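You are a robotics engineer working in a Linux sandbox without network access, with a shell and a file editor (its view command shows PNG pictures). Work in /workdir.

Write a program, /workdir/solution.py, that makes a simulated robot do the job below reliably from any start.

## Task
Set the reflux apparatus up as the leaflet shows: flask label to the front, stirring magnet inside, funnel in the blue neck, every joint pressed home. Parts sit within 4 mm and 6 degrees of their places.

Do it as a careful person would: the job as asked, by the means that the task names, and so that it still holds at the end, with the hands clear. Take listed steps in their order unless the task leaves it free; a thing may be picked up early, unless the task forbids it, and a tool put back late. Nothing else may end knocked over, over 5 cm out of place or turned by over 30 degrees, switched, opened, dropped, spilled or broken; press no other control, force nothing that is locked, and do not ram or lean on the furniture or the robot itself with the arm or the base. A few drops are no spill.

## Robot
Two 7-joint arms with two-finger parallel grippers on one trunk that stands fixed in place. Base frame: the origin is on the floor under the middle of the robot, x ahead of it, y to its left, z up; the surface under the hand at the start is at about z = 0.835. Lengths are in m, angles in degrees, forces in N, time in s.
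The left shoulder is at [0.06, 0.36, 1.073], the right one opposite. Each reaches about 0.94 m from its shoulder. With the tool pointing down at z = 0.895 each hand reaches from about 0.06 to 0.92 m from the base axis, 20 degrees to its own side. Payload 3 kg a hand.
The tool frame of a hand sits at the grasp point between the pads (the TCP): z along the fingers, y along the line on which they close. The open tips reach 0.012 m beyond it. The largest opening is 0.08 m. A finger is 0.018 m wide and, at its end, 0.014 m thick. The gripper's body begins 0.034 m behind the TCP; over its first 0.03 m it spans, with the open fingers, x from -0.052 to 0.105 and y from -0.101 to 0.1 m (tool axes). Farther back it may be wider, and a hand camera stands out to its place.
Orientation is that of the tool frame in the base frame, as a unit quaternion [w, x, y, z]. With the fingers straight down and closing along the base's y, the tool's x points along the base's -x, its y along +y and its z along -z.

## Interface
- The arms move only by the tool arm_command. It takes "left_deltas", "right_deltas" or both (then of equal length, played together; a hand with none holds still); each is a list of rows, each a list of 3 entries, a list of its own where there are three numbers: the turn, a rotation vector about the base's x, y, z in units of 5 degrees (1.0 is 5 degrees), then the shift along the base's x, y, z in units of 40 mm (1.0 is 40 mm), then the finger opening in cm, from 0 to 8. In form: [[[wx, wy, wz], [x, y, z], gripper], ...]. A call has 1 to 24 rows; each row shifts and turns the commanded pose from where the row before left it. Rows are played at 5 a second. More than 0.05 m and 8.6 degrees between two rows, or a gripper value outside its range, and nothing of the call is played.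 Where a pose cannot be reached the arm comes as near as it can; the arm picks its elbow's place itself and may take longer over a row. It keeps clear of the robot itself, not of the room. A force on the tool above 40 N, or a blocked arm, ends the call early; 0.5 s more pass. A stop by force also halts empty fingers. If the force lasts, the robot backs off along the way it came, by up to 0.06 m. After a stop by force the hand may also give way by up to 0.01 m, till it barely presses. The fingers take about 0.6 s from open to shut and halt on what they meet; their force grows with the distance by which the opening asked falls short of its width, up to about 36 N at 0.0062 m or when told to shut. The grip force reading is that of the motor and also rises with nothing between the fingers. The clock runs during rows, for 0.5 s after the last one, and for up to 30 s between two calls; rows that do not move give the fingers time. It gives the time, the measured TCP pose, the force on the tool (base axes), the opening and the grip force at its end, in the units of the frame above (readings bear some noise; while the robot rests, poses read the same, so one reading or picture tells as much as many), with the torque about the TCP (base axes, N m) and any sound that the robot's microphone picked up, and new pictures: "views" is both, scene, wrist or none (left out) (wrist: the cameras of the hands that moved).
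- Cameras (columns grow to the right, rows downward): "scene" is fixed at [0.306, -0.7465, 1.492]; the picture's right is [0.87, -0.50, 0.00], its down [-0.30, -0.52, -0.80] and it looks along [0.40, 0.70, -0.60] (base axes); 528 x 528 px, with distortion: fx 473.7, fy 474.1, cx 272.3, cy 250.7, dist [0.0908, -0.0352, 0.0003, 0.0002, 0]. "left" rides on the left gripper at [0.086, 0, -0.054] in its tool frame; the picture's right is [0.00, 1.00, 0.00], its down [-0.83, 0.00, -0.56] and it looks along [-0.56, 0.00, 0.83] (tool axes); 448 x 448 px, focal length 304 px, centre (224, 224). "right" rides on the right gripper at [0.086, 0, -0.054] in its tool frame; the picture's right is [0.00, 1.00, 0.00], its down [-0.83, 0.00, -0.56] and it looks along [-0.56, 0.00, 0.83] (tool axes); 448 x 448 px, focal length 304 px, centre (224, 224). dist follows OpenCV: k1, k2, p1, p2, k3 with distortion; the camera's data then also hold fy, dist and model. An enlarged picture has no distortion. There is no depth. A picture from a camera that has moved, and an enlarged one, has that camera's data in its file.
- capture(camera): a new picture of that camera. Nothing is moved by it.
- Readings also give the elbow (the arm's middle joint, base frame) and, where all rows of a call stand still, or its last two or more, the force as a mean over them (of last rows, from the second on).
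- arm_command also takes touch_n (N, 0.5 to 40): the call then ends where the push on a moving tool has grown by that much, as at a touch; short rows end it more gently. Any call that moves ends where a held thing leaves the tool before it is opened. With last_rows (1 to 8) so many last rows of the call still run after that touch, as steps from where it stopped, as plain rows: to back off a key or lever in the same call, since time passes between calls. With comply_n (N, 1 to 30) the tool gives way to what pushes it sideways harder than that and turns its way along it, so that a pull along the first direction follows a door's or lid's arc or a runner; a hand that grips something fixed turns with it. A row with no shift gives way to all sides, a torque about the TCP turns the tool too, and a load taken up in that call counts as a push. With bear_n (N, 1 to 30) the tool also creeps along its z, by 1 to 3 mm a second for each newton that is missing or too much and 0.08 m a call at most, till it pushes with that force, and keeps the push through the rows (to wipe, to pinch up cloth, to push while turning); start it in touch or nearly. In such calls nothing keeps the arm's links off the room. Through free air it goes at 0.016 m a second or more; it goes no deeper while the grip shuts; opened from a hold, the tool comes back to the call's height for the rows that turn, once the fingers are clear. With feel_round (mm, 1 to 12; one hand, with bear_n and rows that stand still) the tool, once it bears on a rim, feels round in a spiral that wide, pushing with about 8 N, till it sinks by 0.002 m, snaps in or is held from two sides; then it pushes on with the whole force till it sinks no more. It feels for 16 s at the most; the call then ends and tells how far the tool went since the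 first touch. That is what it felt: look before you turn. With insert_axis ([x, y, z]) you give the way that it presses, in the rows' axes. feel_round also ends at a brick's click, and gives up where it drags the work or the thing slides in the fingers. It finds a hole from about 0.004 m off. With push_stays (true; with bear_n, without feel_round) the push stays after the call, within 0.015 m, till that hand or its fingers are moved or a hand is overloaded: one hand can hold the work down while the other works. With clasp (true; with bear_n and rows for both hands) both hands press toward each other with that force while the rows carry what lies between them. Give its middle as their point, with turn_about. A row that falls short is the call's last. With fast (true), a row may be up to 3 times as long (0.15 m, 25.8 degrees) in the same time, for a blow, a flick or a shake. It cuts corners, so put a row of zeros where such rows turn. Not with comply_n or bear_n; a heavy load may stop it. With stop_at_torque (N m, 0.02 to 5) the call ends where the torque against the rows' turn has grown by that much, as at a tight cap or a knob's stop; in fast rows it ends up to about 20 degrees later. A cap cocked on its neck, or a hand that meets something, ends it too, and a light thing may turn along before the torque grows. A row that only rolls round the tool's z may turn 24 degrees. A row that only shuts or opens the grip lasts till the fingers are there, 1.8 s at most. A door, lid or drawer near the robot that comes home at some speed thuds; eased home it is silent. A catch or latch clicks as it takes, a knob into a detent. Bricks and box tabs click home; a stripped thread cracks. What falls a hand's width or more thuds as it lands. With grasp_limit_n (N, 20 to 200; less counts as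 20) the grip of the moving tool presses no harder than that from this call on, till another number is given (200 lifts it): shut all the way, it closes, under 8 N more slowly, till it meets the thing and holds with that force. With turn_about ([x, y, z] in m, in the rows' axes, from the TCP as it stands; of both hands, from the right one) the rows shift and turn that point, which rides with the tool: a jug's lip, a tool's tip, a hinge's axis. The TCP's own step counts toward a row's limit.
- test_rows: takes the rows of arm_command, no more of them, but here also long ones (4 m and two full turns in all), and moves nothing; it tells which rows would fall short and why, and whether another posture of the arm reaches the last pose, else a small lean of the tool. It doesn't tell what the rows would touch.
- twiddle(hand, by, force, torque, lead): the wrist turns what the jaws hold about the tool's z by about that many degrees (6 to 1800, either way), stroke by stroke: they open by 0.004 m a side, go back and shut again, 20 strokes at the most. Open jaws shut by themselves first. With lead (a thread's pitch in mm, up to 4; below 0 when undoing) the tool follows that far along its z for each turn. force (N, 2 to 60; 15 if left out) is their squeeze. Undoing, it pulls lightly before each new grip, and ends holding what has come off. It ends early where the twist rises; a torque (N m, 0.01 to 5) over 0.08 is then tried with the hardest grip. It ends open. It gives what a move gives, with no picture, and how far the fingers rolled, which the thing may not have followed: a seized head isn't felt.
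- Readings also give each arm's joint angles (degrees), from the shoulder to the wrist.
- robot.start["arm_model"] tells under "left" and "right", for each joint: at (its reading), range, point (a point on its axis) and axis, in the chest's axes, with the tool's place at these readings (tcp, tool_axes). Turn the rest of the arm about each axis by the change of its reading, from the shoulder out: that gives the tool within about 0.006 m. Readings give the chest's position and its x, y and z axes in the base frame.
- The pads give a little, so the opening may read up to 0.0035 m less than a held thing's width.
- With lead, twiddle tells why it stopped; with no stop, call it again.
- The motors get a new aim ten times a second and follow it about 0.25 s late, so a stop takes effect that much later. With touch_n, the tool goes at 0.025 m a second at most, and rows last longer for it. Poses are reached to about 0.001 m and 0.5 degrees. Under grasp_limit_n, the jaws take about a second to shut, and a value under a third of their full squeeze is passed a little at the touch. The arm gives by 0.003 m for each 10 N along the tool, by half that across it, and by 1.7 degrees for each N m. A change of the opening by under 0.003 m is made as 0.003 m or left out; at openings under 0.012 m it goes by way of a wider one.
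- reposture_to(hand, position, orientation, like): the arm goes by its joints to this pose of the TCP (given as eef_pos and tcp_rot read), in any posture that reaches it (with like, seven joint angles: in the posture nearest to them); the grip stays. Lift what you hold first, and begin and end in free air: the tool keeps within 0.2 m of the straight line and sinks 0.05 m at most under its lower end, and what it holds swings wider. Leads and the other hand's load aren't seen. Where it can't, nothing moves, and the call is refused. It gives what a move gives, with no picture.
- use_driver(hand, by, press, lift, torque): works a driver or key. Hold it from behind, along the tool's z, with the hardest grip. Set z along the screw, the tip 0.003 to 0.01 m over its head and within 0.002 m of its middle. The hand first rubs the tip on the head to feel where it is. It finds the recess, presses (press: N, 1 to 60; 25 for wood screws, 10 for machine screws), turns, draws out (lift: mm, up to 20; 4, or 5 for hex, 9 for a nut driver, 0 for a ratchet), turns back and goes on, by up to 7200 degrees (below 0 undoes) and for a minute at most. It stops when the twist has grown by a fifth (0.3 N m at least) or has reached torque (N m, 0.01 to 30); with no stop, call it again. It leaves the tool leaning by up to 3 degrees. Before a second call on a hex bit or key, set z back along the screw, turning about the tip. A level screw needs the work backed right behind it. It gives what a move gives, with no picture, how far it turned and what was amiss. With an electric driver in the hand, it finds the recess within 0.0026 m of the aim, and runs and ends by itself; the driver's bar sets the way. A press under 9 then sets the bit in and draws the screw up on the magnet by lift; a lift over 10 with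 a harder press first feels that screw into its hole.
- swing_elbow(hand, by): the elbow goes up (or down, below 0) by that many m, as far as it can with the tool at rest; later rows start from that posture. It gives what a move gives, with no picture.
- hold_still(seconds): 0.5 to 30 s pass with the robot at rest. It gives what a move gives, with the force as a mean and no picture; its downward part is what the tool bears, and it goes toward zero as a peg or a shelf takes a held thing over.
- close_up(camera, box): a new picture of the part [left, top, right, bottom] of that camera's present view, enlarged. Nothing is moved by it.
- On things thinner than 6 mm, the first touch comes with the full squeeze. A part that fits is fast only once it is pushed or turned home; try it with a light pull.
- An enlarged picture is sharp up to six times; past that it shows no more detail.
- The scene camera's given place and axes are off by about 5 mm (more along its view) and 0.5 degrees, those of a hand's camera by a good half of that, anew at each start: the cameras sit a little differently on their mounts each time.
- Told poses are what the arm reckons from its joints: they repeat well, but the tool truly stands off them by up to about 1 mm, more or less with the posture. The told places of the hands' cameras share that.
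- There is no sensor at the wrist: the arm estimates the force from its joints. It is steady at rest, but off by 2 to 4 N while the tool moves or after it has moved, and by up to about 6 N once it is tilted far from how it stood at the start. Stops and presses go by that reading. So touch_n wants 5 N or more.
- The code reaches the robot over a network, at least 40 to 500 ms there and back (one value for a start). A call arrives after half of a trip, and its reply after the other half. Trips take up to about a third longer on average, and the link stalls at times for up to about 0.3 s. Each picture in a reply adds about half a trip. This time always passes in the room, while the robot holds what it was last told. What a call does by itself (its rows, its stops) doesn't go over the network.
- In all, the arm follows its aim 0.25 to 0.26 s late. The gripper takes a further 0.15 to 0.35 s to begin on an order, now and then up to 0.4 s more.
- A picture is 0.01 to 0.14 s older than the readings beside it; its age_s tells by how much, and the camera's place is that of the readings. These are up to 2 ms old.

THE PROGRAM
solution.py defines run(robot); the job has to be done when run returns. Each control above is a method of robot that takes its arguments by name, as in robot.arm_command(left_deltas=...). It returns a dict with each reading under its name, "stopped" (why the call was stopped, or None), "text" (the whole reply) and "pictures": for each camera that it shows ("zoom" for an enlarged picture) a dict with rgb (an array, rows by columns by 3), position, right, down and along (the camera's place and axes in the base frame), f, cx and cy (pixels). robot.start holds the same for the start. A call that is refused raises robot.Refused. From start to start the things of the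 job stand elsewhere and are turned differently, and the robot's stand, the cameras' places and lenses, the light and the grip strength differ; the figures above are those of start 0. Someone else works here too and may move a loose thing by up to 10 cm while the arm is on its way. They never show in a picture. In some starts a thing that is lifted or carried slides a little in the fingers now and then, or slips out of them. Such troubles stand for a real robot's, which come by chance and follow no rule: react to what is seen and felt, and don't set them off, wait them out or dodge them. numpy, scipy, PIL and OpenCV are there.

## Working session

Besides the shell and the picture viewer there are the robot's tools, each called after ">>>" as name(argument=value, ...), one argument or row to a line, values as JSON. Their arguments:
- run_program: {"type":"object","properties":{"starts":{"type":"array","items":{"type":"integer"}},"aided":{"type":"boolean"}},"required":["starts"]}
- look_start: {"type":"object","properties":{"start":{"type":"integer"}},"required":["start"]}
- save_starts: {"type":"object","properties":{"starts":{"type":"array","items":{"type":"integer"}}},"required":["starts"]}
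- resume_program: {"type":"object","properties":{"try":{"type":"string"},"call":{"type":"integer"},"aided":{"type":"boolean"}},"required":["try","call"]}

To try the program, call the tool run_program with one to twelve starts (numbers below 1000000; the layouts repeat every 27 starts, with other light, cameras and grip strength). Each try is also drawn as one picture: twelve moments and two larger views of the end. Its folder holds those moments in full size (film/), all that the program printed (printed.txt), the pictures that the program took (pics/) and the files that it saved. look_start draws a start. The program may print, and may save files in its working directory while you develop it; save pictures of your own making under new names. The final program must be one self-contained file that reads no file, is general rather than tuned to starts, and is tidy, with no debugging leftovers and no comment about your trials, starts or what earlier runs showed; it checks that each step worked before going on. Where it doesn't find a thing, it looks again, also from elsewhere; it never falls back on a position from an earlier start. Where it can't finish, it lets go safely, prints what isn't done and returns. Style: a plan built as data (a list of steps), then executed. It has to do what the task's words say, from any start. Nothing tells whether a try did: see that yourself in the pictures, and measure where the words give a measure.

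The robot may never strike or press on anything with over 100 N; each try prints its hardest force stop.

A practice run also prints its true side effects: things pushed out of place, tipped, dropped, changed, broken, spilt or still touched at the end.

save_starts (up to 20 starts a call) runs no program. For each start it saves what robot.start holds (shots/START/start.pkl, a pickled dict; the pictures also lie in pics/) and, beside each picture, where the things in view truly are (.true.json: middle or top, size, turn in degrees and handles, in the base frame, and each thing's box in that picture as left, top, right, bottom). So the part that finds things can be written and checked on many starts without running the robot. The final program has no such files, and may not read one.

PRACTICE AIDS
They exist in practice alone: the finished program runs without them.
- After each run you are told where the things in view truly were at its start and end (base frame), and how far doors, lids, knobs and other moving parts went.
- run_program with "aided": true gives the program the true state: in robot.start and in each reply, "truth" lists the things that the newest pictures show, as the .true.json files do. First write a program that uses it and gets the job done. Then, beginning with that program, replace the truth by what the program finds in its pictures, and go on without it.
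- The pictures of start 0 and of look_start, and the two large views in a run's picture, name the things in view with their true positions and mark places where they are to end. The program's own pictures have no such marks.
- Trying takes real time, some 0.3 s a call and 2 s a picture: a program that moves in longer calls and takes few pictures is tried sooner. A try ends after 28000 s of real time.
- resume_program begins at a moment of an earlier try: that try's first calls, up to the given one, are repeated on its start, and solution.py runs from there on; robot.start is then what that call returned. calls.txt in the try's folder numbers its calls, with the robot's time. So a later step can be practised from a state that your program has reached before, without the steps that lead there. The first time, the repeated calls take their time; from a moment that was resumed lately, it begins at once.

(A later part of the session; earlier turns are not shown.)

```bash
cd /workdir && cat src/d_find.py
```

```text
# ---------------------------------------------------------------- finding things

# Each hue's direction (degrees) in the plane of log(r/g) and log(g/b), its tolerance, and how vivid it is at least.
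HUES = {RED: (5, 16, 0.45), ORANGE: (47, 16, 0.2), YELLOW: (85, 14, 0.27), GREEN: (148, 25, 0.45), BLUE: (238, 28, 0.35)}
LIGHT = GLASS


def ramp(values, low, high):
    return np.clip((values - low) / (high - low), 0, 1)


def smooth_level(grey, mask):
    """The smooth brightness of a face, fitted past what lies on it."""
    v, u = np.nonzero(mask)
    x, y = (u - u.mean()) / 100, (v - v.mean()) / 100
    terms = np.stack([x ** i * y ** j for i in range(4) for j in range(4 - i)], 1)
    values, level = grey[mask], np.full(len(u), np.median(grey[mask]))
    for width in (25, 12, 6):
        weight = 1 / (1 + ((values - level) / width) ** 4)
        normal = (terms.T * weight) @ terms + np.diag([0.0] + [1e-3 * len(u)] * 9)
        level = terms @ np.linalg.solve(normal, terms.T @ (weight * values))
    return level


class Tints:
    """For each pixel of a view, how much it speaks for (100) or against (-100) each material; 0 where it cannot tell."""

    def __init__(self, view, known):
        self.view, n = view, view.size
        rgb = cv2.GaussianBlur(view.rgb.astype(np.float32), (0, 0), 0.7)
        grey = rgb.mean(2)
        plain = (np.ptp(rgb, axis=2) < 0.4 * grey) & (grey > 70) & (rgb.max(2) < 250)
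        if plain.sum() > 500:
            rgb /= np.median(rgb[plain] / grey[plain, None], 0)
        red, green, blue = np.moveaxis(np.log(rgb + 12), 2, 0)
        hue, vivid = np.degrees(np.arctan2(green - blue, red - green)), np.hypot(green - blue, red - green)
        self.rays = view.rays(np.stack(np.meshgrid(*[np.arange(1, n, 2.0)] * 2), -1))
        self.depth = np.full(self.rays.shape[:2], 9.0)
        ground = cv2.resize(self.trace_room(known), (n, n), interpolation=cv2.INTER_NEAREST)
        floor = cv2.morphologyEx(cv2.blur(grey, (3, 3)), cv2.MORPH_OPEN, np.ones((n // 10,) * 2))
        excess = grey - cv2.blur(np.minimum(floor, 75), (15, 15))
        light, white = ramp(excess, 22, 52), ramp(excess, 40, 100)
        tells = (ground > 0) & (cv2.erode(ground, np.ones((5, 5))) == cv2.dilate(ground, np.ones((5, 5))))
        for face in np.unique(ground[tells & (ground > 1)]):
            on = tells & (ground == face)
            level = smooth_level(grey, on)
            white[on] = np.where(level > 240, 0.5, 0.15 + 0.85 * ramp(grey[on] - level, 5, 20))
            light[on] = np.maximum(white[on], 0.25 + 0.25 * ramp(level - grey[on], 8, 20))
        self.maps = np.zeros((n, n, STEEL + 1), np.float32)
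        hued = np.zeros((n, n), np.float32)
        for material, (angle, tolerance, least) in HUES.items():
            like = ramp(abs(wrap(hue - angle)), 1.4 * tolerance, tolerance) * ramp(vivid, 0.7 * least, 1.1 * least)
            like *= ramp(rgb.max(2), 45, 60)
            self.maps[..., material] = np.maximum(2 * like - 1, light * 0.5 - 1) * (ground > 0)
            hued = np.maximum(hued, like)
        self.maps[..., WHITE] = ((2 * white - 1) * (1 - hued) - 0.3 * hued) * tells
        self.maps[..., LIGHT] = ((2 * light - 1) * (1 - hued) - 0.3 * hued) * tells
        self.maps[..., STEEL] = cv2.dilate(self.maps[..., LIGHT], np.ones((3, 3)))
        self.maps[..., NOTHING] = (1 - 2 * np.maximum(light, hued)) * tells
        self.maps = (100 * self.maps).astype(np.int8)
        for shape, T in view.screens:
            self.explain(shape, T)

    def cast(self, shape, T):
        """The distance to a placed shape along the ray of every second pixel."""
        corners = apply(T, list(itertools.product(*np.transpose(shape.bounds))))
        pixels, depth = self.view.project(corners)
        low, high = np.zeros(2, int), np.array(self.depth.shape)
        if depth.min() > 0.02:
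            low, high = (np.clip(edge, 0, high).astype(int) for edge in (pixels.min(0) / 2, pixels.max(0) / 2 + 1))
        window, reach = np.s_[low[1]:high[1], low[0]:high[0]], np.full(self.depth.shape, 9.0)
        rays = self.rays[window]
        if rays.size:
            eye = apply(inverse(T), self.view.eye)
            reach[window] = shape.cast(eye, rays.reshape(-1, 3) @ T[:3, :3])[0].reshape(rays.shape[:2])
        return reach

    def trace_room(self, known):
        """Number the ground behind each pixel: 1 for the counter, from 2 on for the racks' faces, else 0."""
        grounds = np.full(self.depth.shape, not known, np.uint8)
        for name, (shape, T) in known.items():
            if name in PARTS:
                continue
            reach = self.cast(shape, T)
            nearer = reach < self.depth
            self.depth[nearer] = reach[nearer]
            at = apply(inverse(T), self.view.eye + self.rays[nearer] * reach[nearer, None]) / MM
            ground = (name == "counter") * (at[:, 2] > -0.5)
            if name == "racks":
                ground = np.zeros(len(at), int)
                for k, (middle, half, height) in enumerate(RACKS):
                    gap = np.c_[abs(at[:, :2] - middle) - half, at[:, 2] - height]
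                    on = (gap < 1).all(1)
                    screw = (gap[:, :2] > -11).all(1) & (gap[:, 2] > -0.5)
                    ground[on] = np.where(screw, 0, 2 + 3 * k + gap.argmax(1))[on]
                for x, y, radius, _ in RACK_HOLES:
                    ground[np.hypot(at[:, 0] - x, at[:, 1] - y) < radius + 1] = 1
            grounds[nearer] = ground
        return grounds

    def explain(self, shape, T, own=()):
        """Take the pixels that a thing covers out of the search, but for hues that are not its own."""
        reach = self.cast(shape, T)
        self.depth = np.minimum(self.depth, reach)
        covered = cv2.resize((reach < 9).astype(np.uint8), self.maps.shape[:2], interpolation=cv2.INTER_NEAREST)
        covered = cv2.dilate(covered, np.ones((4, 4))) > 0
        self.maps[covered] *= (self.maps[covered] > 0) & [m in HUES and m not in own for m in range(STEEL + 1)]

    def at(self, points, materials):
        """How much the pixels of points speak for their materials, from -1 to 1."""
        view = self.view
        x, y, z = (view.pose[:3, :3].T @ points.reshape(-1, 3).T - (view.eye @ view.pose[:3, :3])[:, None]).astype(np.float32)
        scale = np.float32(view.f) / np.maximum(z, np.float32(0.03))
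        u, v = (np.clip(w * scale + np.float32(c), 0, view.size - 1).astype(np.int32) for w, c in zip((x, y), view.centre))
        seen = (z > 0.03) & (np.minimum(u, v) > 0) & (np.maximum(u, v) < view.size - 1)
        seen &= np.sqrt(x * x + y * y + z * z) < self.depth.take((v >> 1) * len(self.depth) + (u >> 1)) + 6 * MM
        cells = ((v * view.size + u) * self.maps.shape[2]).reshape(points.shape[:-1]) + materials
        return self.maps.take(cells) * seen.reshape(cells.shape) * np.float32(0.01)


@functools.cache
def spine(shape):
    """A few points well inside a shape, and their materials."""
    rows = []
    for cone in shape.cones:
        count = int(round(cone[6] / (6 * MM)))
        rows += [[*(cone[:3] + cone[3:6] * cone[6] * (k + 0.5) / count), cone[9]] for k in range(count)]
    rows = np.array(rows + [[*T[:3, 3], material] for T, _, material in shape.boxes[:1]])
    rows = rows[np.unique(np.linspace(0, len(rows) - 1, 8).astype(int))]
    return rows[:, :3], rows[:, 3].astype(int)


@functools.cache
def probes(shape, count=160):
    """Pairs of points just outside and just inside a shape, with their normals and the materials within."""
    rng, skin = np.random.default_rng(0), shape.skin(0.002)
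    points = skin[rng.integers(len(skin), size=4000)] + 4 * MM * unit(rng.standard_normal((4000, 3)))
    points = points[shape.distance(points) > 1.5 * MM]
    normals = unit(np.stack([shape.distance(points + d) - shape.distance(points - d) for d in np.eye(3) * MM], 1))
    surface = points - normals * shape.distance(points)[:, None]
    features, chosen = np.c_[surface / shape.extent, 0.4 * normals], [0]
    gaps = np.full(len(points), np.inf)
    for _ in range(count - 1):
        gaps = np.minimum(gaps, norm(features - features[chosen[-1]]))
        chosen.append(gaps.argmax())
    surface, normals = surface[chosen], normals[chosen]
    inner = surface - 2 * MM * normals
    materials = np.array([shape.cast(p + 3 * MM * n, -n[None])[1][0] for p, n in zip(inner, normals)])
    kept = materials != NOTHING
    return (surface + 2.5 * MM * normals)[kept], inner[kept], normals[kept], materials[kept]


@functools.cache
def orientations(name, level):
    """The orientations in which a part rests on a level face, or those of all kinds, and its lowest point in each."""
    part = PARTS[name]
    k = np.arange(int(250 + 6000 * part.shape.extent * (name != "flask"))) + 0.5
    z = 1 - 2 * k / len(k)
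    ways = np.c_[np.sqrt(1 - z * z) * np.cos(2.4 * k), np.sqrt(1 - z * z) * np.sin(2.4 * k), z]
    if level:
        ways = turn(EZ, np.arange(0, 360, 6 if part.shape.extent > 0.04 else 12)) @ turn(EY, part.lying[0]) @ EZ
    rolls = turn(EZ, np.arange(0, 360, 360 if part.period < 360 else 22.5 if name == "flask" else 90))
    spins = turn(EZ, np.arange(0, 360, 15 if part.period == 360 else 360))
    turns = np.vstack([*(axes_from(way, EZ) @ rolls for way in ways), spins, spins @ turn(EX, 180)])
    return turns, (turns[:, 2] @ part.shape.skin(0.005).T).min(1)


def ground_height(point):
    """How far over the counter the level face under a point of the room's frame lies."""
    return MM * max(height * (abs(point[:2] / MM - middle) < half).all() for middle, half, height in RACKS)


class Search:
    """The search for things in a set of views, in a world of things that are known already."""

    def __init__(self, views, world):
        self.views, self.world = views, world
        self.tints = [Tints(view, world.things) for view in views]
        self.rng = np.random.default_rng(1)
        for name in world.things:
            if name in PARTS:
                self.explain(name)

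    def explain(self, name):
        shape, T = self.world.things[name]
        own = {*shape.cones[:, 9], *(box[2] for box in shape.boxes), *([BLUE] if name == "block" else [])}
        for tints in self.tints:
            tints.explain(shape, T, own)

    def near(self, point, border=-30):
        """The views that have this point in them, the nearest first."""
        return sorted((t for t in self.tints if t.view.sees(np.array([point]), border=border, screened=False)[0]),
                      key=lambda t: norm(t.view.eye - point))

    def anchors(self, material, count, region):
        """The places at which the most views show this material; region is None or a point to keep near."""
        points, heights = [np.zeros((0, 3))], np.arange(4, 180, 4) * MM
        for tints in self.tints:
            inner = cv2.distanceTransform((tints.maps[..., material] > 40).astype(np.uint8), cv2.DIST_L2, 3)
            v, u = np.nonzero((inner > 1.5) & (inner >= cv2.dilate(inner, np.ones((5, 5)))))
            pick = self.rng.permutation(len(u))[:150]
            rays = tints.view.rays(np.c_[u[pick], v[pick]] + 0.5)
            rays = rays[rays[:, 2] < -0.2]
            line = tints.view.eye + rays[:, None] * ((TABLE + heights - tints.view.eye[2]) / rays[:, 2:])[..., None]
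            best = self.agreement(line, material).argmax(1) if len(rays) else []
            points.append(line[np.arange(len(rays)), best])
        points = np.vstack(points)
        if region is not None:
            points = points[norm((points - region)[:, :2]) < 0.2]
        score, chosen = self.agreement(points, material), []
        while len(chosen) < count and len(score) and score.max() > 0.25:
            chosen.append(points[score.argmax()])
            score[norm(points - chosen[-1]) < (12 if material in HUES else 20) * MM] = -1
        return chosen

    def agreement(self, points, material):
        around = np.vstack([np.zeros(3), np.eye(3), -np.eye(3)]) * 3 * MM
        values = np.array([t.at(points[..., None, :] + around[:1 if points.ndim > 2 else 7], material).mean(-1)
                           for t in self.tints])
        return values.sum(0) / ((values != 0).sum(0) + 1.5)

    def score(self, shape, poses):
        """How well the colours in and beside the outline agree with each pose, from -1 to 1."""
        outer, inner, normals, materials = probes(shape)
        outer, inner = apply(poses, outer), apply(poses, inner)
        worth = np.where(np.isin(materials, list(HUES)), 2.0, 1.0)
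        sums = np.zeros((2, 2, len(poses)))
        for tints in self.near(inner.mean((0, 1)))[:7]:
            facing = unit(apply(inverse(poses), tints.view.eye) - shape.middle) @ normals.T
            for k, (points, kinds, weight) in enumerate(((inner, materials, ramp(facing, -0.3, 0) * (1.1 - facing) * worth),
                                                         (outer, NOTHING, ramp(abs(facing), 0.4, 0.1)))):
                values = tints.at(points, kinds)
                sums[k] += [dot(weight, x) / weight.sum(1) for x in (values, values != 0)]
        sunk = np.maximum(TABLE - inner[..., 2].min(1), 0)
        return [0.6, 0.4] @ (sums[:, 0] / (sums[:, 1] + 0.8)) - sunk / (20 * MM)

    def climb(self, part, T, level):
        """Random search round a pose; a level one only slides and turns on what it lies on."""
        shape = part.shape
        for shift in (5 * MM, 3 * MM, 1.5 * MM):
            spins = self.rng.standard_normal((160, 3)) * min(0.35, 1.5 * shift / shape.extent) * (not level, not level, 1)
            moves = self.rng.standard_normal((160, 3)) * shift * ((1, 1, 0.1) if level else 0.7)
            R = Rotation.from_rotvec(spins).as_matrix() @ T[:3, :3]
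            if part.period == 360 and shape.extent < 0.095:
                R[::2] = R[::2] @ turn(EZ, self.rng.uniform(0, 360, 80))
            pivot = shape.middle * EZ
            poses = frame(R, apply(T, pivot) + moves - R @ pivot)
            poses[0] = T
            score = self.score(shape, poses)
            T = poses[score.argmax()]
        return T, score.max()

    def best_of(self, shape, poses, place):
        """Of many rough poses at a place, the best one with its score, in a list that may be empty."""
        core, materials = spine(shape)
        centres = apply(poses, core)
        kept = np.flatnonzero(centres[..., 2].min(1) > TABLE)
        if len(kept) == 0 or not self.near(place):
            return []
        rough = sum(tints.at(centres[kept], materials) for tints in self.near(place)[:8]).sum(1)
        poses = poses[kept[np.argsort(-rough)[:300]]]
        score = self.score(shape, poses)
        return [(poses[score.argmax()], score.max())]

    def shifts(self, name, T):
        """The same for a part that has been moved along the counter from a pose."""
        shape = PARTS[name].shape
        places = grid(-0.13, 0.13, -0.13, 0.13, 0.003 + shape.extent / 30)
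        drops = {0, round(TABLE - apply(T, shape.skin(0.005))[:, 2].min(), 2)}
        poses = np.vstack([frame(p=np.c_[places, np.full(len(places), drop)]) @ T for drop in drops])
        return self.best_of(shape, poses, apply(T, shape.middle))

    def guesses(self, name, level, last):
        """Rough poses of a part, level ones or any, with their scores, the best first; last: the pose near which to search."""
        part, room = PARTS[name], self.world.pose("racks")[:3, 3]
        found, region = ([], None) if last is None else (self.shifts(name, last), apply(last, part.shape.middle))
        turns, feet = orientations(name, level)
        asides = np.c_[grid(-5, 6, -5, 6, 5), np.zeros(9)] * MM if level else np.zeros((1, 3))
        for material, points in part.anchors:
            for anchor in self.anchors(material, 6 if material in HUES else 24, region):
                poses = frame(turns[:, None], anchor - points @ np.swapaxes(turns, 1, 2))
                drops = level * (poses[..., 2, 3] + feet[:, None] - room[2] - ground_height(anchor - room))
                poses = shifted(poses, -drops[..., None] * EZ)[abs(drops) < 0.015]
                found += self.best_of(part.shape, shifted(poses[:, None], asides).reshape(-1, 4, 4), anchor)
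        return distinct(part, [self.climb(part, T, level) for T, _ in distinct(part, found, 6 * MM)[:6]], 5 * MM)

    def part(self, name, last=None):
        """The best fit of a part, with its merit. Unless a level pose is sure, all others are tried too."""
        part, best, witnesses = PARTS[name], (Fit(np.eye(4)), 0.0), []
        for level in (True, False):
            guesses = self.guesses(name, level, last)
            for T in [T for T, score in guesses[:4] if score > guesses[0][1] - 0.2]:
                views = [t.view for t in self.near(apply(T, part.shape.middle), 10)[:7]]
                for start in variants(name, T):
                    fit = fit_part(name, start, views, self.world, 3 * MM)
                    if (rest := at_rest(name, fit.pose, self.world)) is not None:
                        rested = fit_resting(name, rest, views, self.world, 1.5 * MM)
                        fit = better(rested, [fit], 0.2 if name == "magnet" else 0.04)
                    colours = self.score(part.shape, fit.pose[None])[0]
                    merit = 0.5 * (fit.quality + colours) * ramp(colours, 0, 0.12) - self.world.misfit(name, fit.pose)
                    if merit > best[1]:
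                        best, witnesses = (fit, merit), views
            if best[1] > 0.64:
                break
        if witnesses:
            return best_roll(name, best[0], witnesses, self.world,
                             lambda start: refit(name, start, witnesses, self.world, 1.5 * MM)), best[1]
        return best

    def upright(self, shape, points, materials, places, yaws):
        """The place and the yaw on the counter at which points of an upright thing meet their materials best."""
        def score(poses):
            values = np.array([t.at(apply(poses, points), materials) for t in self.tints])
            return (values.sum(0) / ((values != 0).sum(0) + 1)).mean(1)
        poses = frame(p=np.c_[places, np.full(len(places), TABLE)])
        poses = poses[np.argsort(-score(poses @ frame(turn(EZ, np.median(yaws)))))[:8]]
        poses = (poses[:, None] @ frame(turn(EZ, yaws))).reshape(-1, 4, 4)
        T = poses[score(poses).argmax()]
        views = [t.view for t in self.tints]
        others = list(self.world.things.values())
        fit = fit_pose(shape, T, views, [6 * MM, 6 * MM, 0.3 * MM], [0.02, 0.02, np.ptp(yaws[:2]) / 2 + 0.05],
                       others, step=shape.extent / 25)
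        return fit_pose(shape, fit.pose, views, [2 * MM, 2 * MM, 0.3 * MM], [0.02, 0.02, np.ptp(yaws[:2]) / 4 + 0.05],
                        others, step=shape.extent / 25)

    def racks(self):
        points = [(x + a * i + 7 * i * out, y + b * j, height) for (x, y), (a, b), height in RACKS
                  for i in (-1, 1) for j in np.linspace(-0.6, 0.6, 3) for out in (-1, 1)]
        points += [(x + a * i, y + b * j + 7 * j * out, height) for (x, y), (a, b), height in RACKS
                   for i in (-0.5, 0.5) for j in (-1, 1) for out in (-1, 1)]
        return self.upright(FURNITURE["racks"], np.array(points) * MM, np.tile([LIGHT, NOTHING], len(points) // 2),
                            grid(0.5, 0.78, -0.6, -0.1, 0.008), np.zeros(2))

    def leaflet(self):
        corners, room = LEAFLET.marks[:, :3], self.world.things["racks"][1][:3, 3]
        across, up = unit(corners[1] - corners[0]), unit(corners[3] - corners[0])
        points = [corners[0] + across * d + up * 0.012 * out for d in np.linspace(0.03, 0.39, 6) for out in (1, -1)]
        points += [corner + up * d + across * 0.012 * out * side for corner, side in zip(corners, (1, -1))
                   for d in (0.015, 0.035, 0.06) for out in (1, -1)]
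        return self.upright(LEAFLET, np.array(points), np.tile([LIGHT, NOTHING], len(points) // 2),
                            room[:2] + grid(0.25, 0.48, -0.05, 0.4, 0.008), np.arange(-12, 13, 3.0))

    def block(self):
        spokes = turn(EZ, np.arange(0, 360, 30)) @ EX
        well = np.array([57.9, 52.2, 37]) + np.vstack([np.zeros(3), spokes[::2] * 7])
        points = np.vstack([spokes * 62 + (0, 0, 35.5), spokes * 76 + (0, 0, 35.5), well]) * MM
        room = self.world.things["racks"][1][:3, 3]
        fit = self.upright(PARTS["block"].shape, points, np.repeat([LIGHT, NOTHING, LIGHT], [12, 12, 7]),
                           room[:2] + grid(-0.08, 0.46, -0.2, 0.72, 0.007), np.arange(0, 360, 5.0))
        return fit, fit.quality


def grid(x0, x1, y0, y1, step):
    return np.stack(np.meshgrid(np.arange(x0, x1, step), np.arange(y0, y1, step)), -1).reshape(-1, 2)


def alike(part, A, B, within):
    """Whether two poses put both ends of a part's axis in the same places."""
    ends = np.array(part.shape.bounds) * EZ
    return norm(apply(A, ends) - apply(B, ends)).max() < within


def distinct(part, scored, within):
    """Scored poses, the best first, without those that are like a better one."""
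    kept = []
    for T, score in sorted(scored, key=lambda pair: -pair[1]):
        if not any(alike(part, T, other, within) for other, _ in kept):
            kept.append((T, score))
    return kept


def better(fit, rivals, margin):
    """A fit, or the best of its rivals if that beats it by the margin."""
    return max([fit, *rivals], key=lambda other: other.quality + margin * (other is fit))


def best_roll(name, fit, views, world, fit_from):
    """A fit, or a better one that is turned about the part's axis."""
    part = PARTS[name]
    if name == "flask":
        return better(fit, [fit_from(fit.pose @ frame(turn(EZ, roll))) for roll in (-18, -12, -6, 6, 12, 18)], 0.03)
    if not part.spurs:
        return fit

    def evidence(T):
        edges = EdgeProfiles(part.spurs, T, views, T[:3, 3], 4 * MM, 1.5 * MM, others)
        return max((edges.support(np.r_[0, 0, 0, T[:3, 2] * np.radians(roll)]) - 0.35).sum() for roll in range(-6, 7, 3))

    others = [*screens_for(name, world), (part.body, fit.pose)]
    poses = fit.pose @ frame(turn(EZ, np.arange(0, 360, 15)))
    best = np.argmax([evidence(T) + 3 * (k == 0) for k, T in enumerate(poses)])
    fit = fit_from(poses[best]) if best else fit
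    turned = fit_pose(part.spurs, fit.pose, views, 0.2 * MM, [0.05, 0.05, 5], others, fit.pose[:3, :3], np.zeros(3))
    return Fit(turned.pose if turned.quality > 0.35 else fit.pose, fit.quality, fit.by_view)


def variants(name, T):
    """A pose, and those that look much like it from afar."""
    turns = [np.eye(3), *[turn(EX, 180)] * (name in ("adaptor", "sleeve", "condenser"))]
    if name == "sleeve":
        up = axes_from(EZ, T[2, :3])
        turns += [up @ turn(axis, angle) for axis in (EX, EY) for angle in (90, -90)]
    middle = PARTS[name].shape.middle * EZ
    return [T @ frame(R, middle - R @ middle) for R in turns]


def at_rest(name, T, world):
    """The pose near this one in which the part lies or stands level on what is under it, if there is one."""
    part = PARTS[name]
    tilt, middle = angle_between(T[:3, 2], EZ), apply(T, part.shape.middle * EZ)
    level = min((0, *part.lying, 180), key=lambda t: abs(t - tilt))
    if abs(level - tilt) > (45 if name == "magnet" else np.degrees(2.5 * MM / part.shape.extent)):
        return None
    T = turned_about(T, turn(cross(EZ, T[:3, 2] + 1e-9), level - tilt), middle)
    foot = apply(T, part.shape.skin(0.005))[:, 2].min() - world.pose("racks")[2, 3]
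    drop = min((foot - height * MM for height in (0, *(rack[2] for rack in RACKS))), key=abs)
    return shifted(T, -drop * EZ) if abs(drop) < 3 * MM else None


def roll_error(name, tilt):
    """How far (degrees) to search a part's turn about its own axis, where its axis is known to this tilt."""
    return {0: 0.01, 45: 12, 60: 12, 360: tilt * (1 if name in ("flask", "block") else 2.5)}[PARTS[name].period]


def screens_for(name, world):
    return [thing for other, thing in world.things.items() if other not in (name, "counter", "shelf")]


def fit_part(name, T, views, world, shift, tilt=None):
    """Fit a part near a pose, free in all directions."""
    shape = PARTS[name].shape
    tilt = tilt or min(1.3 * np.degrees(shift / shape.extent), 14)
    return fit_pose(shape, T, views, shift, [tilt, tilt, roll_error(name, tilt)], screens_for(name, world),
                    T[:3, :3], shape.middle * EZ)


def fit_resting(name, T, views, world, shift):
    """Fit a part that keeps its height and its tilt."""
    shape, axes = PARTS[name].shape, axes_from(T[:3, 2], EZ)
    tilt, upward = min(1.3 * np.degrees(shift / shape.extent), 12), axes[2] ** 2
    tilts = 0.2 * min(tilt, 4) + upward * tilt
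    tilts[2] = roll_error(name, tilt)
    return fit_pose(shape, T, views, 0.5 * MM + (1 - upward) * shift, tilts, screens_for(name, world),
                    axes, shape.middle * EZ)


def fit_upright(name, T, views, others, shift):
    """Fit a part of the tower, which stays upright."""
    part = PARTS[name]
    yaw = 0.01 if name not in ("block", "flask") else 0.5 * shift / MM
    return fit_pose(part.shape, T, views, [shift, shift, 0.3 * shift], [0.01, 0.01, yaw], others, pivot=np.zeros(3))


def refit(name, T, views, world, shift):
    """Fit a part near a pose; if it lies level there, it is taken to stay so."""
    if name == "block":
        return fit_upright(name, T, views, screens_for(name, world), shift)
    rest = at_rest(name, T, world)
    return fit_part(name, T, views, world, shift) if rest is None else fit_resting(name, rest, views, world, shift)
```

```bash
cd /workdir && cat src/b_parts.py src/f_world.py
```

```text
# ---------------------------------------------------------------- the parts, the room and the hands

class Part:
    """A part of the apparatus. Its z axis points up and its x axis to the front when it is in place.

    host, seat: the part that takes it and its origin there; dip: how far it goes in;
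    period: the turn after which it looks the same (0 for round); lying: the tilts of its axis on the counter;
    grips: (point, radius) of the round places to take it by; spare: more such places, good only for moving it;
    anchors: (material, points) to search from; spurs: adds to a shape what sticks out and shows the part's turn;
    pointer: a point just over that.
    """

    def __init__(self, body, host=None, seat=(0, 0, 0), dip=21, period=0, lying=(90,), grips=(), spare=(), anchors=(),
                 spurs=None, pointer=None):
        self.body, self.host, self.period, self.lying = body, host, period, lying
        self.shape, self.spurs = (spurs(copy.deepcopy(body)), spurs(Shape())) if spurs else (body, None)
        self.pointer = pointer and np.multiply(pointer, MM)
        self.seat, self.dip = frame(p=np.multiply(seat, MM)), dip * MM
        self.grips, self.spare = ([(np.multiply(point, MM), radius * MM) for point, radius in places]
                                  for places in (grips, spare))
        self.anchors = [(material, np.reshape(points, (-1, 3)) * MM) for material, points in anchors]


def on_axis(radius, *heights):
    return [((0, 0, z), radius) for z in heights]


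def small_cone(material):
    return 0, 21, 5.8, 7.0, material


def with_socket(shape, top, base=(0, 0)):
    return shape.ring((*base, top), 7.3, GLASS, WHITE)


def block_shape():
    shape = Shape().lathe([(0, 34.5, 68, 68, NOTHING), (34.5, 35.5, 68, 68, WHITE)]).ring((0, 0, 35.5), 50.2, GREY, WHITE)
    shape.lathe([(0, 36, 11.2, 11.2, NOTHING), (36, 37, 11.2, 11.2, WHITE)], (57.9, 52.2, 0))
    for angle in (45, 135, 225, 315):
        shape.box((52, -6.5, 35), (54, 6.5, 58), NOTHING, turn(EZ, angle))
    return shape.bore([(7, 18, 29, 41.4), (18, 28, 41.4, 47.5), (28, 36, 47.5, 50.3), (36, 80, 50.3, 50.3)])


def flask_shape():
    arc = np.radians(np.linspace(-56.8, 73, 12))
    z, r = 43.5 + 52 * np.sin(arc), 52 * np.cos(arc)
    shape = Shape().lathe([(z[k], z[k + 1], r[k], r[k + 1], GLASS) for k in range(11)])
    shape.lathe([(93, 106, 15, 15, GLASS), (106, 135.5, 15, 15, WHITE)]).ring((0, 0, 135.5), 13.0, GLASS, WHITE)
    for y, band in ((-38, BLUE), (38, RED)):
        shape.lathe([(70, 98.5, 9.9, 9.9, GLASS), (98.5, 105.7, 9.9, 9.9, WHITE), (105.7, 119.7, 10.1, 10.1, band),
                     (119.7, 122.7, 9.9, 9.9, WHITE)], (0, y, 0))
        with_socket(shape, 122.7, (0, y))
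    return shape


def funnel_shape():
    shape = Shape().lathe([small_cone(WHITE), (21, 24, 9.3, 9.3, GLASS), (24, 28, 9.3, 5, GLASS), (28, 49, 5, 5, GLASS),
                           (49, 62, 5, 15, GLASS), (62, 107, 15, 15, GLASS), (107, 115, 15, 10, GLASS),
                           (115, 139, 10, 10, WHITE)])
    return with_socket(shape, 139)


def with_tap(shape):
    return shape.lathe([(-12, 12, 4.5, 4.5, WHITE)], (0, 0, 38.5), EX).box((12, -10, 36.2), (20, 10, 40.8), BLUE)


def condenser_shape():
    shape = Shape().lathe([(0, 26.5, 10.4, 11.75, WHITE), (26.5, 29, 14.3, 14.3, GLASS), (29, 34, 14.3, 8.7, GLASS),
                           (34, 40, 8.7, 8.7, GLASS), (40, 48, 8.7, 14.9, GLASS), (48, 135, 14.9, 14.9, GLASS),
                           (135, 143, 14.9, 10, GLASS), (143, 167, 10, 10, WHITE)])
    return with_socket(shape, 167)


def with_nipples(shape):
    for z in (58.6, 124.5):
        shape.lathe([(14, 32.7, 3.7, 3.7, WHITE)], (0, 0, z), -EX)
    return shape


def stopper_shape():
    shape = Shape().lathe([small_cone(BLUE)])
    for angle in (22.5, 67.5, 112.5, 157.5):
        shape.box((-11.1, -4.6, 21), (11.1, 4.6, 35), BLUE, turn(EZ, angle))
    return shape


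def thermometer_shape():
    shape = Shape().lathe([(0, 3, 1.3, 3, RED), (3, 7.5, 3, 3.1, RED), (7.5, 171.5, 3.2, 3.2, YELLOW),
                           (171.5, 173, 3.2, 1.5, GLASS)])
    for angle in (30, 90, 150):
        shape.box((-6, -3.46, 128), (6, 3.46, 139.5), YELLOW, turn(EZ, angle))
    return shape


def sleeve_shape():
    shape = Shape().lathe([(0, 18.4, 10.2, 10.2, RED)])
    return shape.ring((0, 0, 16.3), 3.5, BLACK, RED).ring((0, 0, 0), 6.9, BLACK, RED, -EZ)


def drying_tube_shape():
    return with_socket(Shape().lathe([
        (0, 20.5, 5.8, 7, WHITE), (20.5, 23.5, 9.5, 9.5, GLASS), (23.5, 27, 9.5, 5, GLASS), (27, 33.5, 5, 12, GLASS),
        (33.5, 61, 11.8, 11.8, ORANGE), (61, 67, 12, 10, GLASS), (67, 91, 10.1, 10.1, WHITE)]), 91)


def bung_shape():
    return Shape().lathe([small_cone(GREEN), (21, 34, 10.5, 10.5, GREEN), (34, 35, 10.5, 9.5, GREEN), (35, 43, 3, 3, WHITE)])


def adaptor_shape():
    shape = Shape().lathe([small_cone(WHITE), (21, 39, 10.3, 10.3, WHITE), (39, 47, 6.6, 6.6, WHITE)])
    return shape.ring((0, 0, 47), 3.6, GLASS, WHITE)


def dial_shape():
    shape = Shape().lathe([(0, 3, 0.5, 2, STEEL), (3, 80, 2, 2, STEEL), (80, 83, 3, 16, STEEL), (83, 94, 16, 16, STEEL)])
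    return shape.ring((0, 0, 94), 14.5, WHITE, STEEL)


def magnet_shape():
    return Shape().lathe([(-9.4, -7.2, 3, 5.2, WHITE), (-7.2, 7.2, 5.2, 5.2, WHITE), (7.2, 9.4, 5.2, 3, WHITE)])


def along(*heights):
    return np.outer(heights, EZ)


# In the order of the search: what is easiest to tell comes first.
PARTS = {
    "block": Part(block_shape(), period=360),
    "flask": Part(flask_shape(), "block", (0, 0, 8), 36, 360, (92,),
                  grips=on_axis(15, 124, 130) + [((0, y, 112), 10) for y in (-38, 38)],
                  anchors=[(RED, (0, 38, 113)), (BLUE, (0, -38, 113))]),
    "drying tube": Part(drying_tube_shape(), "condenser", (0, 0, 146),
                        grips=on_axis(12, 48) + on_axis(10, 81), spare=on_axis(6.4, 9), anchors=[(ORANGE, along(47))]),
    "thermometer": Part(thermometer_shape(), "sleeve", (0, 0, -109.6), 128, 60, (92,),
                        grips=on_axis(3.2, 153, 161), spare=on_axis(3.2, 45, 75, 105),
                        anchors=[(YELLOW, along(*range(44, 170, 10)))]),
    "bung": Part(bung_shape(), "drying tube", (0, 0, 70), lying=(77, 90),
                 grips=on_axis(10.5, 28, 31.5, 35), spare=on_axis(6.4, 9), anchors=[(GREEN, along(26))]),
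    "stopper": Part(stopper_shape(), "funnel", (0, 0, 118), period=45, lying=(73, 90),
                    grips=on_axis(11.6, 28, 31.5, 35), spare=on_axis(6.4, 9), anchors=[(BLUE, along(26))]),
    "sleeve": Part(sleeve_shape(), "adaptor", (0, 0, 39), 8, grips=on_axis(10.2, 10, 13.5), anchors=[(RED, along(9))]),
    "condenser": Part(condenser_shape(), "flask", (0, 0, 109), 26.5, 360,
                      grips=on_axis(14.9, 77, 92, 107) + on_axis(10, 157), spare=on_axis(11.1, 13),
                      anchors=[(GLASS, along(*range(10, 160, 12)))], spurs=with_nipples, pointer=(-27, 0, 63)),
    "funnel": Part(funnel_shape(), "flask", (0, -38, 101.3), period=360,
                   grips=on_axis(15, 75, 95) + on_axis(10, 129), spare=on_axis(6.4, 9),
                   anchors=[(GLASS, along(*range(58, 135, 10))), (BLUE, (16, 0, 38.5))], spurs=with_tap, pointer=(16, 0, 42)),
    "adaptor": Part(adaptor_shape(), "flask", (0, 38, 101.3),
                    grips=on_axis(10.3, 31.5, 35), spare=on_axis(6.4, 9), anchors=[(WHITE, along(20, 29))]),
    "dial": Part(dial_shape(), "block", (57.9, 52.2, 4), 33, lying=(92,),
                 grips=on_axis(16, 88.5, 91), spare=on_axis(2, 14, 32, 50, 68), anchors=[(STEEL, along(*range(16, 92, 8)))]),
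    "magnet": Part(magnet_shape(), "flask", (0, 0, 148), 0, grips=on_axis(5, 0), anchors=[(WHITE, along(0))]),
}

# The room's frame has its origin on the counter under the middle of the long rack.
RACKS = (((0, 0), (22, 130), 28), ((110, 0), (30, 120), 33), ((110, 590), (70, 22), 50))
RACK_HOLES = ([(0, y, 7.2, 28) for y in (-100, -50, 0, 50, 100)]
              + [(110, -80, 7.2, 33), (110, 0, 12, 33), (110, 80, 7.2, 33), (151, 591, 3.6, 50), (70, 591, 2.4, 50)])
COUNTER_FRONT, COUNTER_END = -87 * MM, -206 * MM


def racks_shape():
    shape = Shape()
    for (x, y), (a, b), height in RACKS:
        shape.box((x - a, y - b, 0), (x + a, y + b, height), NOTHING)
        shape.border(np.array([(x - a, y - b, height), (x + a, y - b, height), (x + a, y + b, height),
                               (x - a, y + b, height)], float), GREY, NOTHING)
    for x, y, radius, height in RACK_HOLES:
        shape.bore([(3, height + 20, radius, radius)], (x, y, 0))
    return shape


def leaflet_shape():
    lean = turn(EY, 35)
    shape = Shape().box((0, -210, 0), (4, 210, 322), NOTHING, lean, (-95, 0, 3))
    corners = np.array([(0, -210, 0), (0, 210, 0), (0, 210, 322), (0, -210, 322)]) @ lean.T + (-95, 0, 3)
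    return shape.border(corners, WHITE, NOTHING, -lean[:, 0])


FURNITURE = {
    "counter": Shape().box((COUNTER_FRONT / MM, COUNTER_END / MM, -835), (600, 1500, 0), NOTHING),
    "racks": racks_shape(),
    "balance": Shape().box((50, 745, 0), (360, 1045, 170), NOTHING),
    "shelf": Shape().box((235, -260, 470), (600, 1500, 560), NOTHING).box((560, -600, 0), (700, 1500, 900), NOTHING),
}
LEAFLET = leaflet_shape()

MOUNT = frame(axes_from([-0.5626, 0, 0.8267], EY), [0.086, 0, -0.054])
PAD, TIP = 3 * MM, 12 * MM
PALM = [((-21, -101, -50), (21, 101, -34)), ((-26, -101, -70), (26, 101, -50)), ((-32, -101, -104), (32, 101, -70)),
        ((-52, -18, -84), (-20, 18, -47)), ((28, -8, -108), (72, 8, -76)), ((-26, -92, -155), (26, 92, -112))]
CAMERA_BOX = ((73, -14, -86), (113, 14, -49))
FINGER = [((-8.7, 0, -6), (8.7, 14.4, 11)), ((-6, 0, 11), (6, 14, 12)), ((-10, 0, -34), (10, 14.4, -6)),
          ((-10.5, 14.4, -34), (10.5, 26.5, -21))]
FINGER_LINES = [((8.5, 9.45, -4), (8.5, 9.45, 8), EX, -EY, BLACK, GREY),
                ((-7.5, 8.04, -5.65), (7.5, 8.04, -5.65), (0.5, 0, -1), EZ, BLACK, GREY),
                ((8.5, 14.25, -4), (8.5, 14.25, 8), EX, -EY, GREY, NOTHING),
                ((8.5, 0, 9.85), (8.5, 8, 9.85), EX, -EZ, BLACK, NOTHING)]


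@functools.cache
def hand_shape(opening_mm, body=True):
    """The gripper in its tool frame, or its fingers alone."""
    shape = Shape()
    for (low, high), side in itertools.product(FINGER, (1, -1)):
        shape.box(np.add(low, (0, opening_mm / 2, 0)) * (1, side, 1),
                  np.add(high, (0, opening_mm / 2, 0)) * (1, side, 1), NOTHING)
    for side in (1, -1):
        shape.box((-10, 0, -19), (10, -10 * side, 0), NOTHING, turn(EX, 35 * side), (0, side * (opening_mm / 2 + 15.7), -5.5))
    if body:
        for low, high in [*PALM, CAMERA_BOX]:
            shape.box(low, high, NOTHING)
        shape.lathe([(-240, -104, 46, 46, NOTHING)])
    return shape


# ---------------------------------------------------------------- the world and collisions

def clusters(points, count):
    """Points in groups of equal size, each led by its most central one, and the groups' radii."""
    groups = [points]
    while len(groups) < count:
        groups = [half for group in groups
                  for half in np.array_split(group[np.argsort(group[:, np.ptp(group, axis=0).argmax()])], 2)]
    groups = [group[np.argsort(norm(group - group.mean(0)))] for group in groups]
    groups = np.array([np.resize(group, (len(groups[0]), 3)) for group in groups])
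    return groups, norm(groups - groups[:, :1]).max(1)


def hand_clusters():
    """Points on the shut fingers and on the rest of the gripper: groups, radii, margins and how they open."""
    finger, whole = hand_shape(2, False).skin(0.007), hand_shape(0).skin(0.014)
    finger, reach = clusters(finger[finger[:, 1] > 0] - EY * MM, 8)
    body, radii = clusters(whole[whole[:, 2] < -33.5 * MM], 32)
    size = max(finger.shape[1], body.shape[1])
    groups = np.array([np.resize(group, (size, 3)) for group in [*finger, *(finger * (1, -1, 1)), *body]])
    return groups, np.r_[reach, reach, radii], np.repeat([0, 0, 6 * MM], [8, 8, 32]), np.repeat([0.5, -0.5, 0], [8, 8, 32])


HAND_POINTS, HAND_RADII, HAND_MARGINS, HAND_SPREAD = hand_clusters()


class Balls:
    """A shape made of balls, in the base frame."""

    def __init__(self, centres, radii):
        self.centres, self.radii = centres, radii
        self.bounds = (centres - radii[:, None]).min(0), (centres + radii[:, None]).max(0)
        self.middle, self.extent = np.mean(self.bounds, 0), norm(self.bounds[1] - self.bounds[0]) / 2

    def distance(self, points):
        squares = dot(points, points)[:, None] - 2 * points @ self.centres.T + dot(self.centres, self.centres)
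        return (np.sqrt(np.maximum(squares, 0)) - self.radii).min(1)

    def cast(self, origin, rays):
        along = rays @ (self.centres - origin).T
        inside = self.radii ** 2 - dot(self.centres - origin, self.centres - origin) + along ** 2
        return np.where((inside > 0) & (along > 0), along - np.sqrt(abs(inside)), 9.0).min(1), None


class World:
    """What is known of the room: each thing's shape and pose."""

    def __init__(self, things=()):
        self.things = dict(things)

    def put(self, name, T):
        self.things[name] = (PARTS[name].shape, T)

    def pose(self, name):
        return self.things[name][1]

    def skin(self, name):
        return apply(self.pose(name), self.things[name][0].skin(0.008))

    def without(self, *names):
        return World({name: thing for name, thing in self.things.items() if name not in names})

    def only(self, *names):
        return World({name: self.things[name] for name in names})

    def plus(self, name, T):
        return World({**self.things, name: (PARTS[name].shape, T)})

    def joined(self, things):
        return World({**self.things, **things})

    def clearance(self, points, radii=0.0, cap=0.03):
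        """The least gap between the things and each set of balls; the last axis but one runs over a set."""
        flat = points.reshape(-1, 3)
        radii = np.broadcast_to(radii, points.shape[:-1]).ravel()
        gap = np.full(len(flat), cap)
        if len(flat) == 0:
            return np.zeros(points.shape[:-2])
        columns, reach = np.ascontiguousarray(flat.T), radii.max() + cap
        for shape, T in self.things.values():
            middle, half = apply(T, shape.middle), abs(T[:3, :3]) @ (shape.bounds[1] - shape.middle) + reach
            near = np.flatnonzero(abs(columns[2] - middle[2]) < half[2])
            for k in (1, 0):
                near = near[abs(columns[k, near] - middle[k]) < half[k]]
            if len(near):
                gap[near] = np.minimum(gap[near], shape.distance(apply(inverse(T), flat[near])) - radii[near])
        return gap.reshape(points.shape[:-1]).min(-1)

    def misfit(self, name, T):
        """How far a pose is from resting on something: 0 if it just touches, 0.1 for each 4 mm afloat or sunk."""
        skin = apply(T, PARTS[name].shape.skin(0.005))
        afloat, sunk = self.without(name, "leaflet", "shelf", "balance").clearance(skin), -self.without(name).clearance(skin)
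        return max(afloat - 2 * MM, sunk - 2 * MM, 0) * 25

    def hand_gap(self, tools, openings, cap=0.02):
        """How far the gripper stays from the things at each pose; its body is given 6 mm more than the fingers."""
        openings = np.broadcast_to(openings, len(tools))
        if len(tools) > 400:
            return np.concatenate([self.hand_gap(tools[k:k + 400], openings[k:k + 400], cap) for k in range(0, len(tools), 400)])
        spread = (openings[:, None] * HAND_SPREAD)[..., None] * EY
        heads = apply(tools, HAND_POINTS[:, 0] + spread)[:, :, None]
        rough = self.clearance(heads, (HAND_RADII + HAND_MARGINS)[:, None], cap)
        gap = np.minimum((rough + HAND_RADII + (rough >= cap)).min(1, initial=cap), cap)
        n, k = np.nonzero((rough < gap[:, None]) & (gap[:, None] > -5 * MM))
        np.minimum.at(gap, n, self.clearance(apply(tools[n], HAND_POINTS[k] + spread[n, k, None]), HAND_MARGINS[k, None], cap))
        return gap
```

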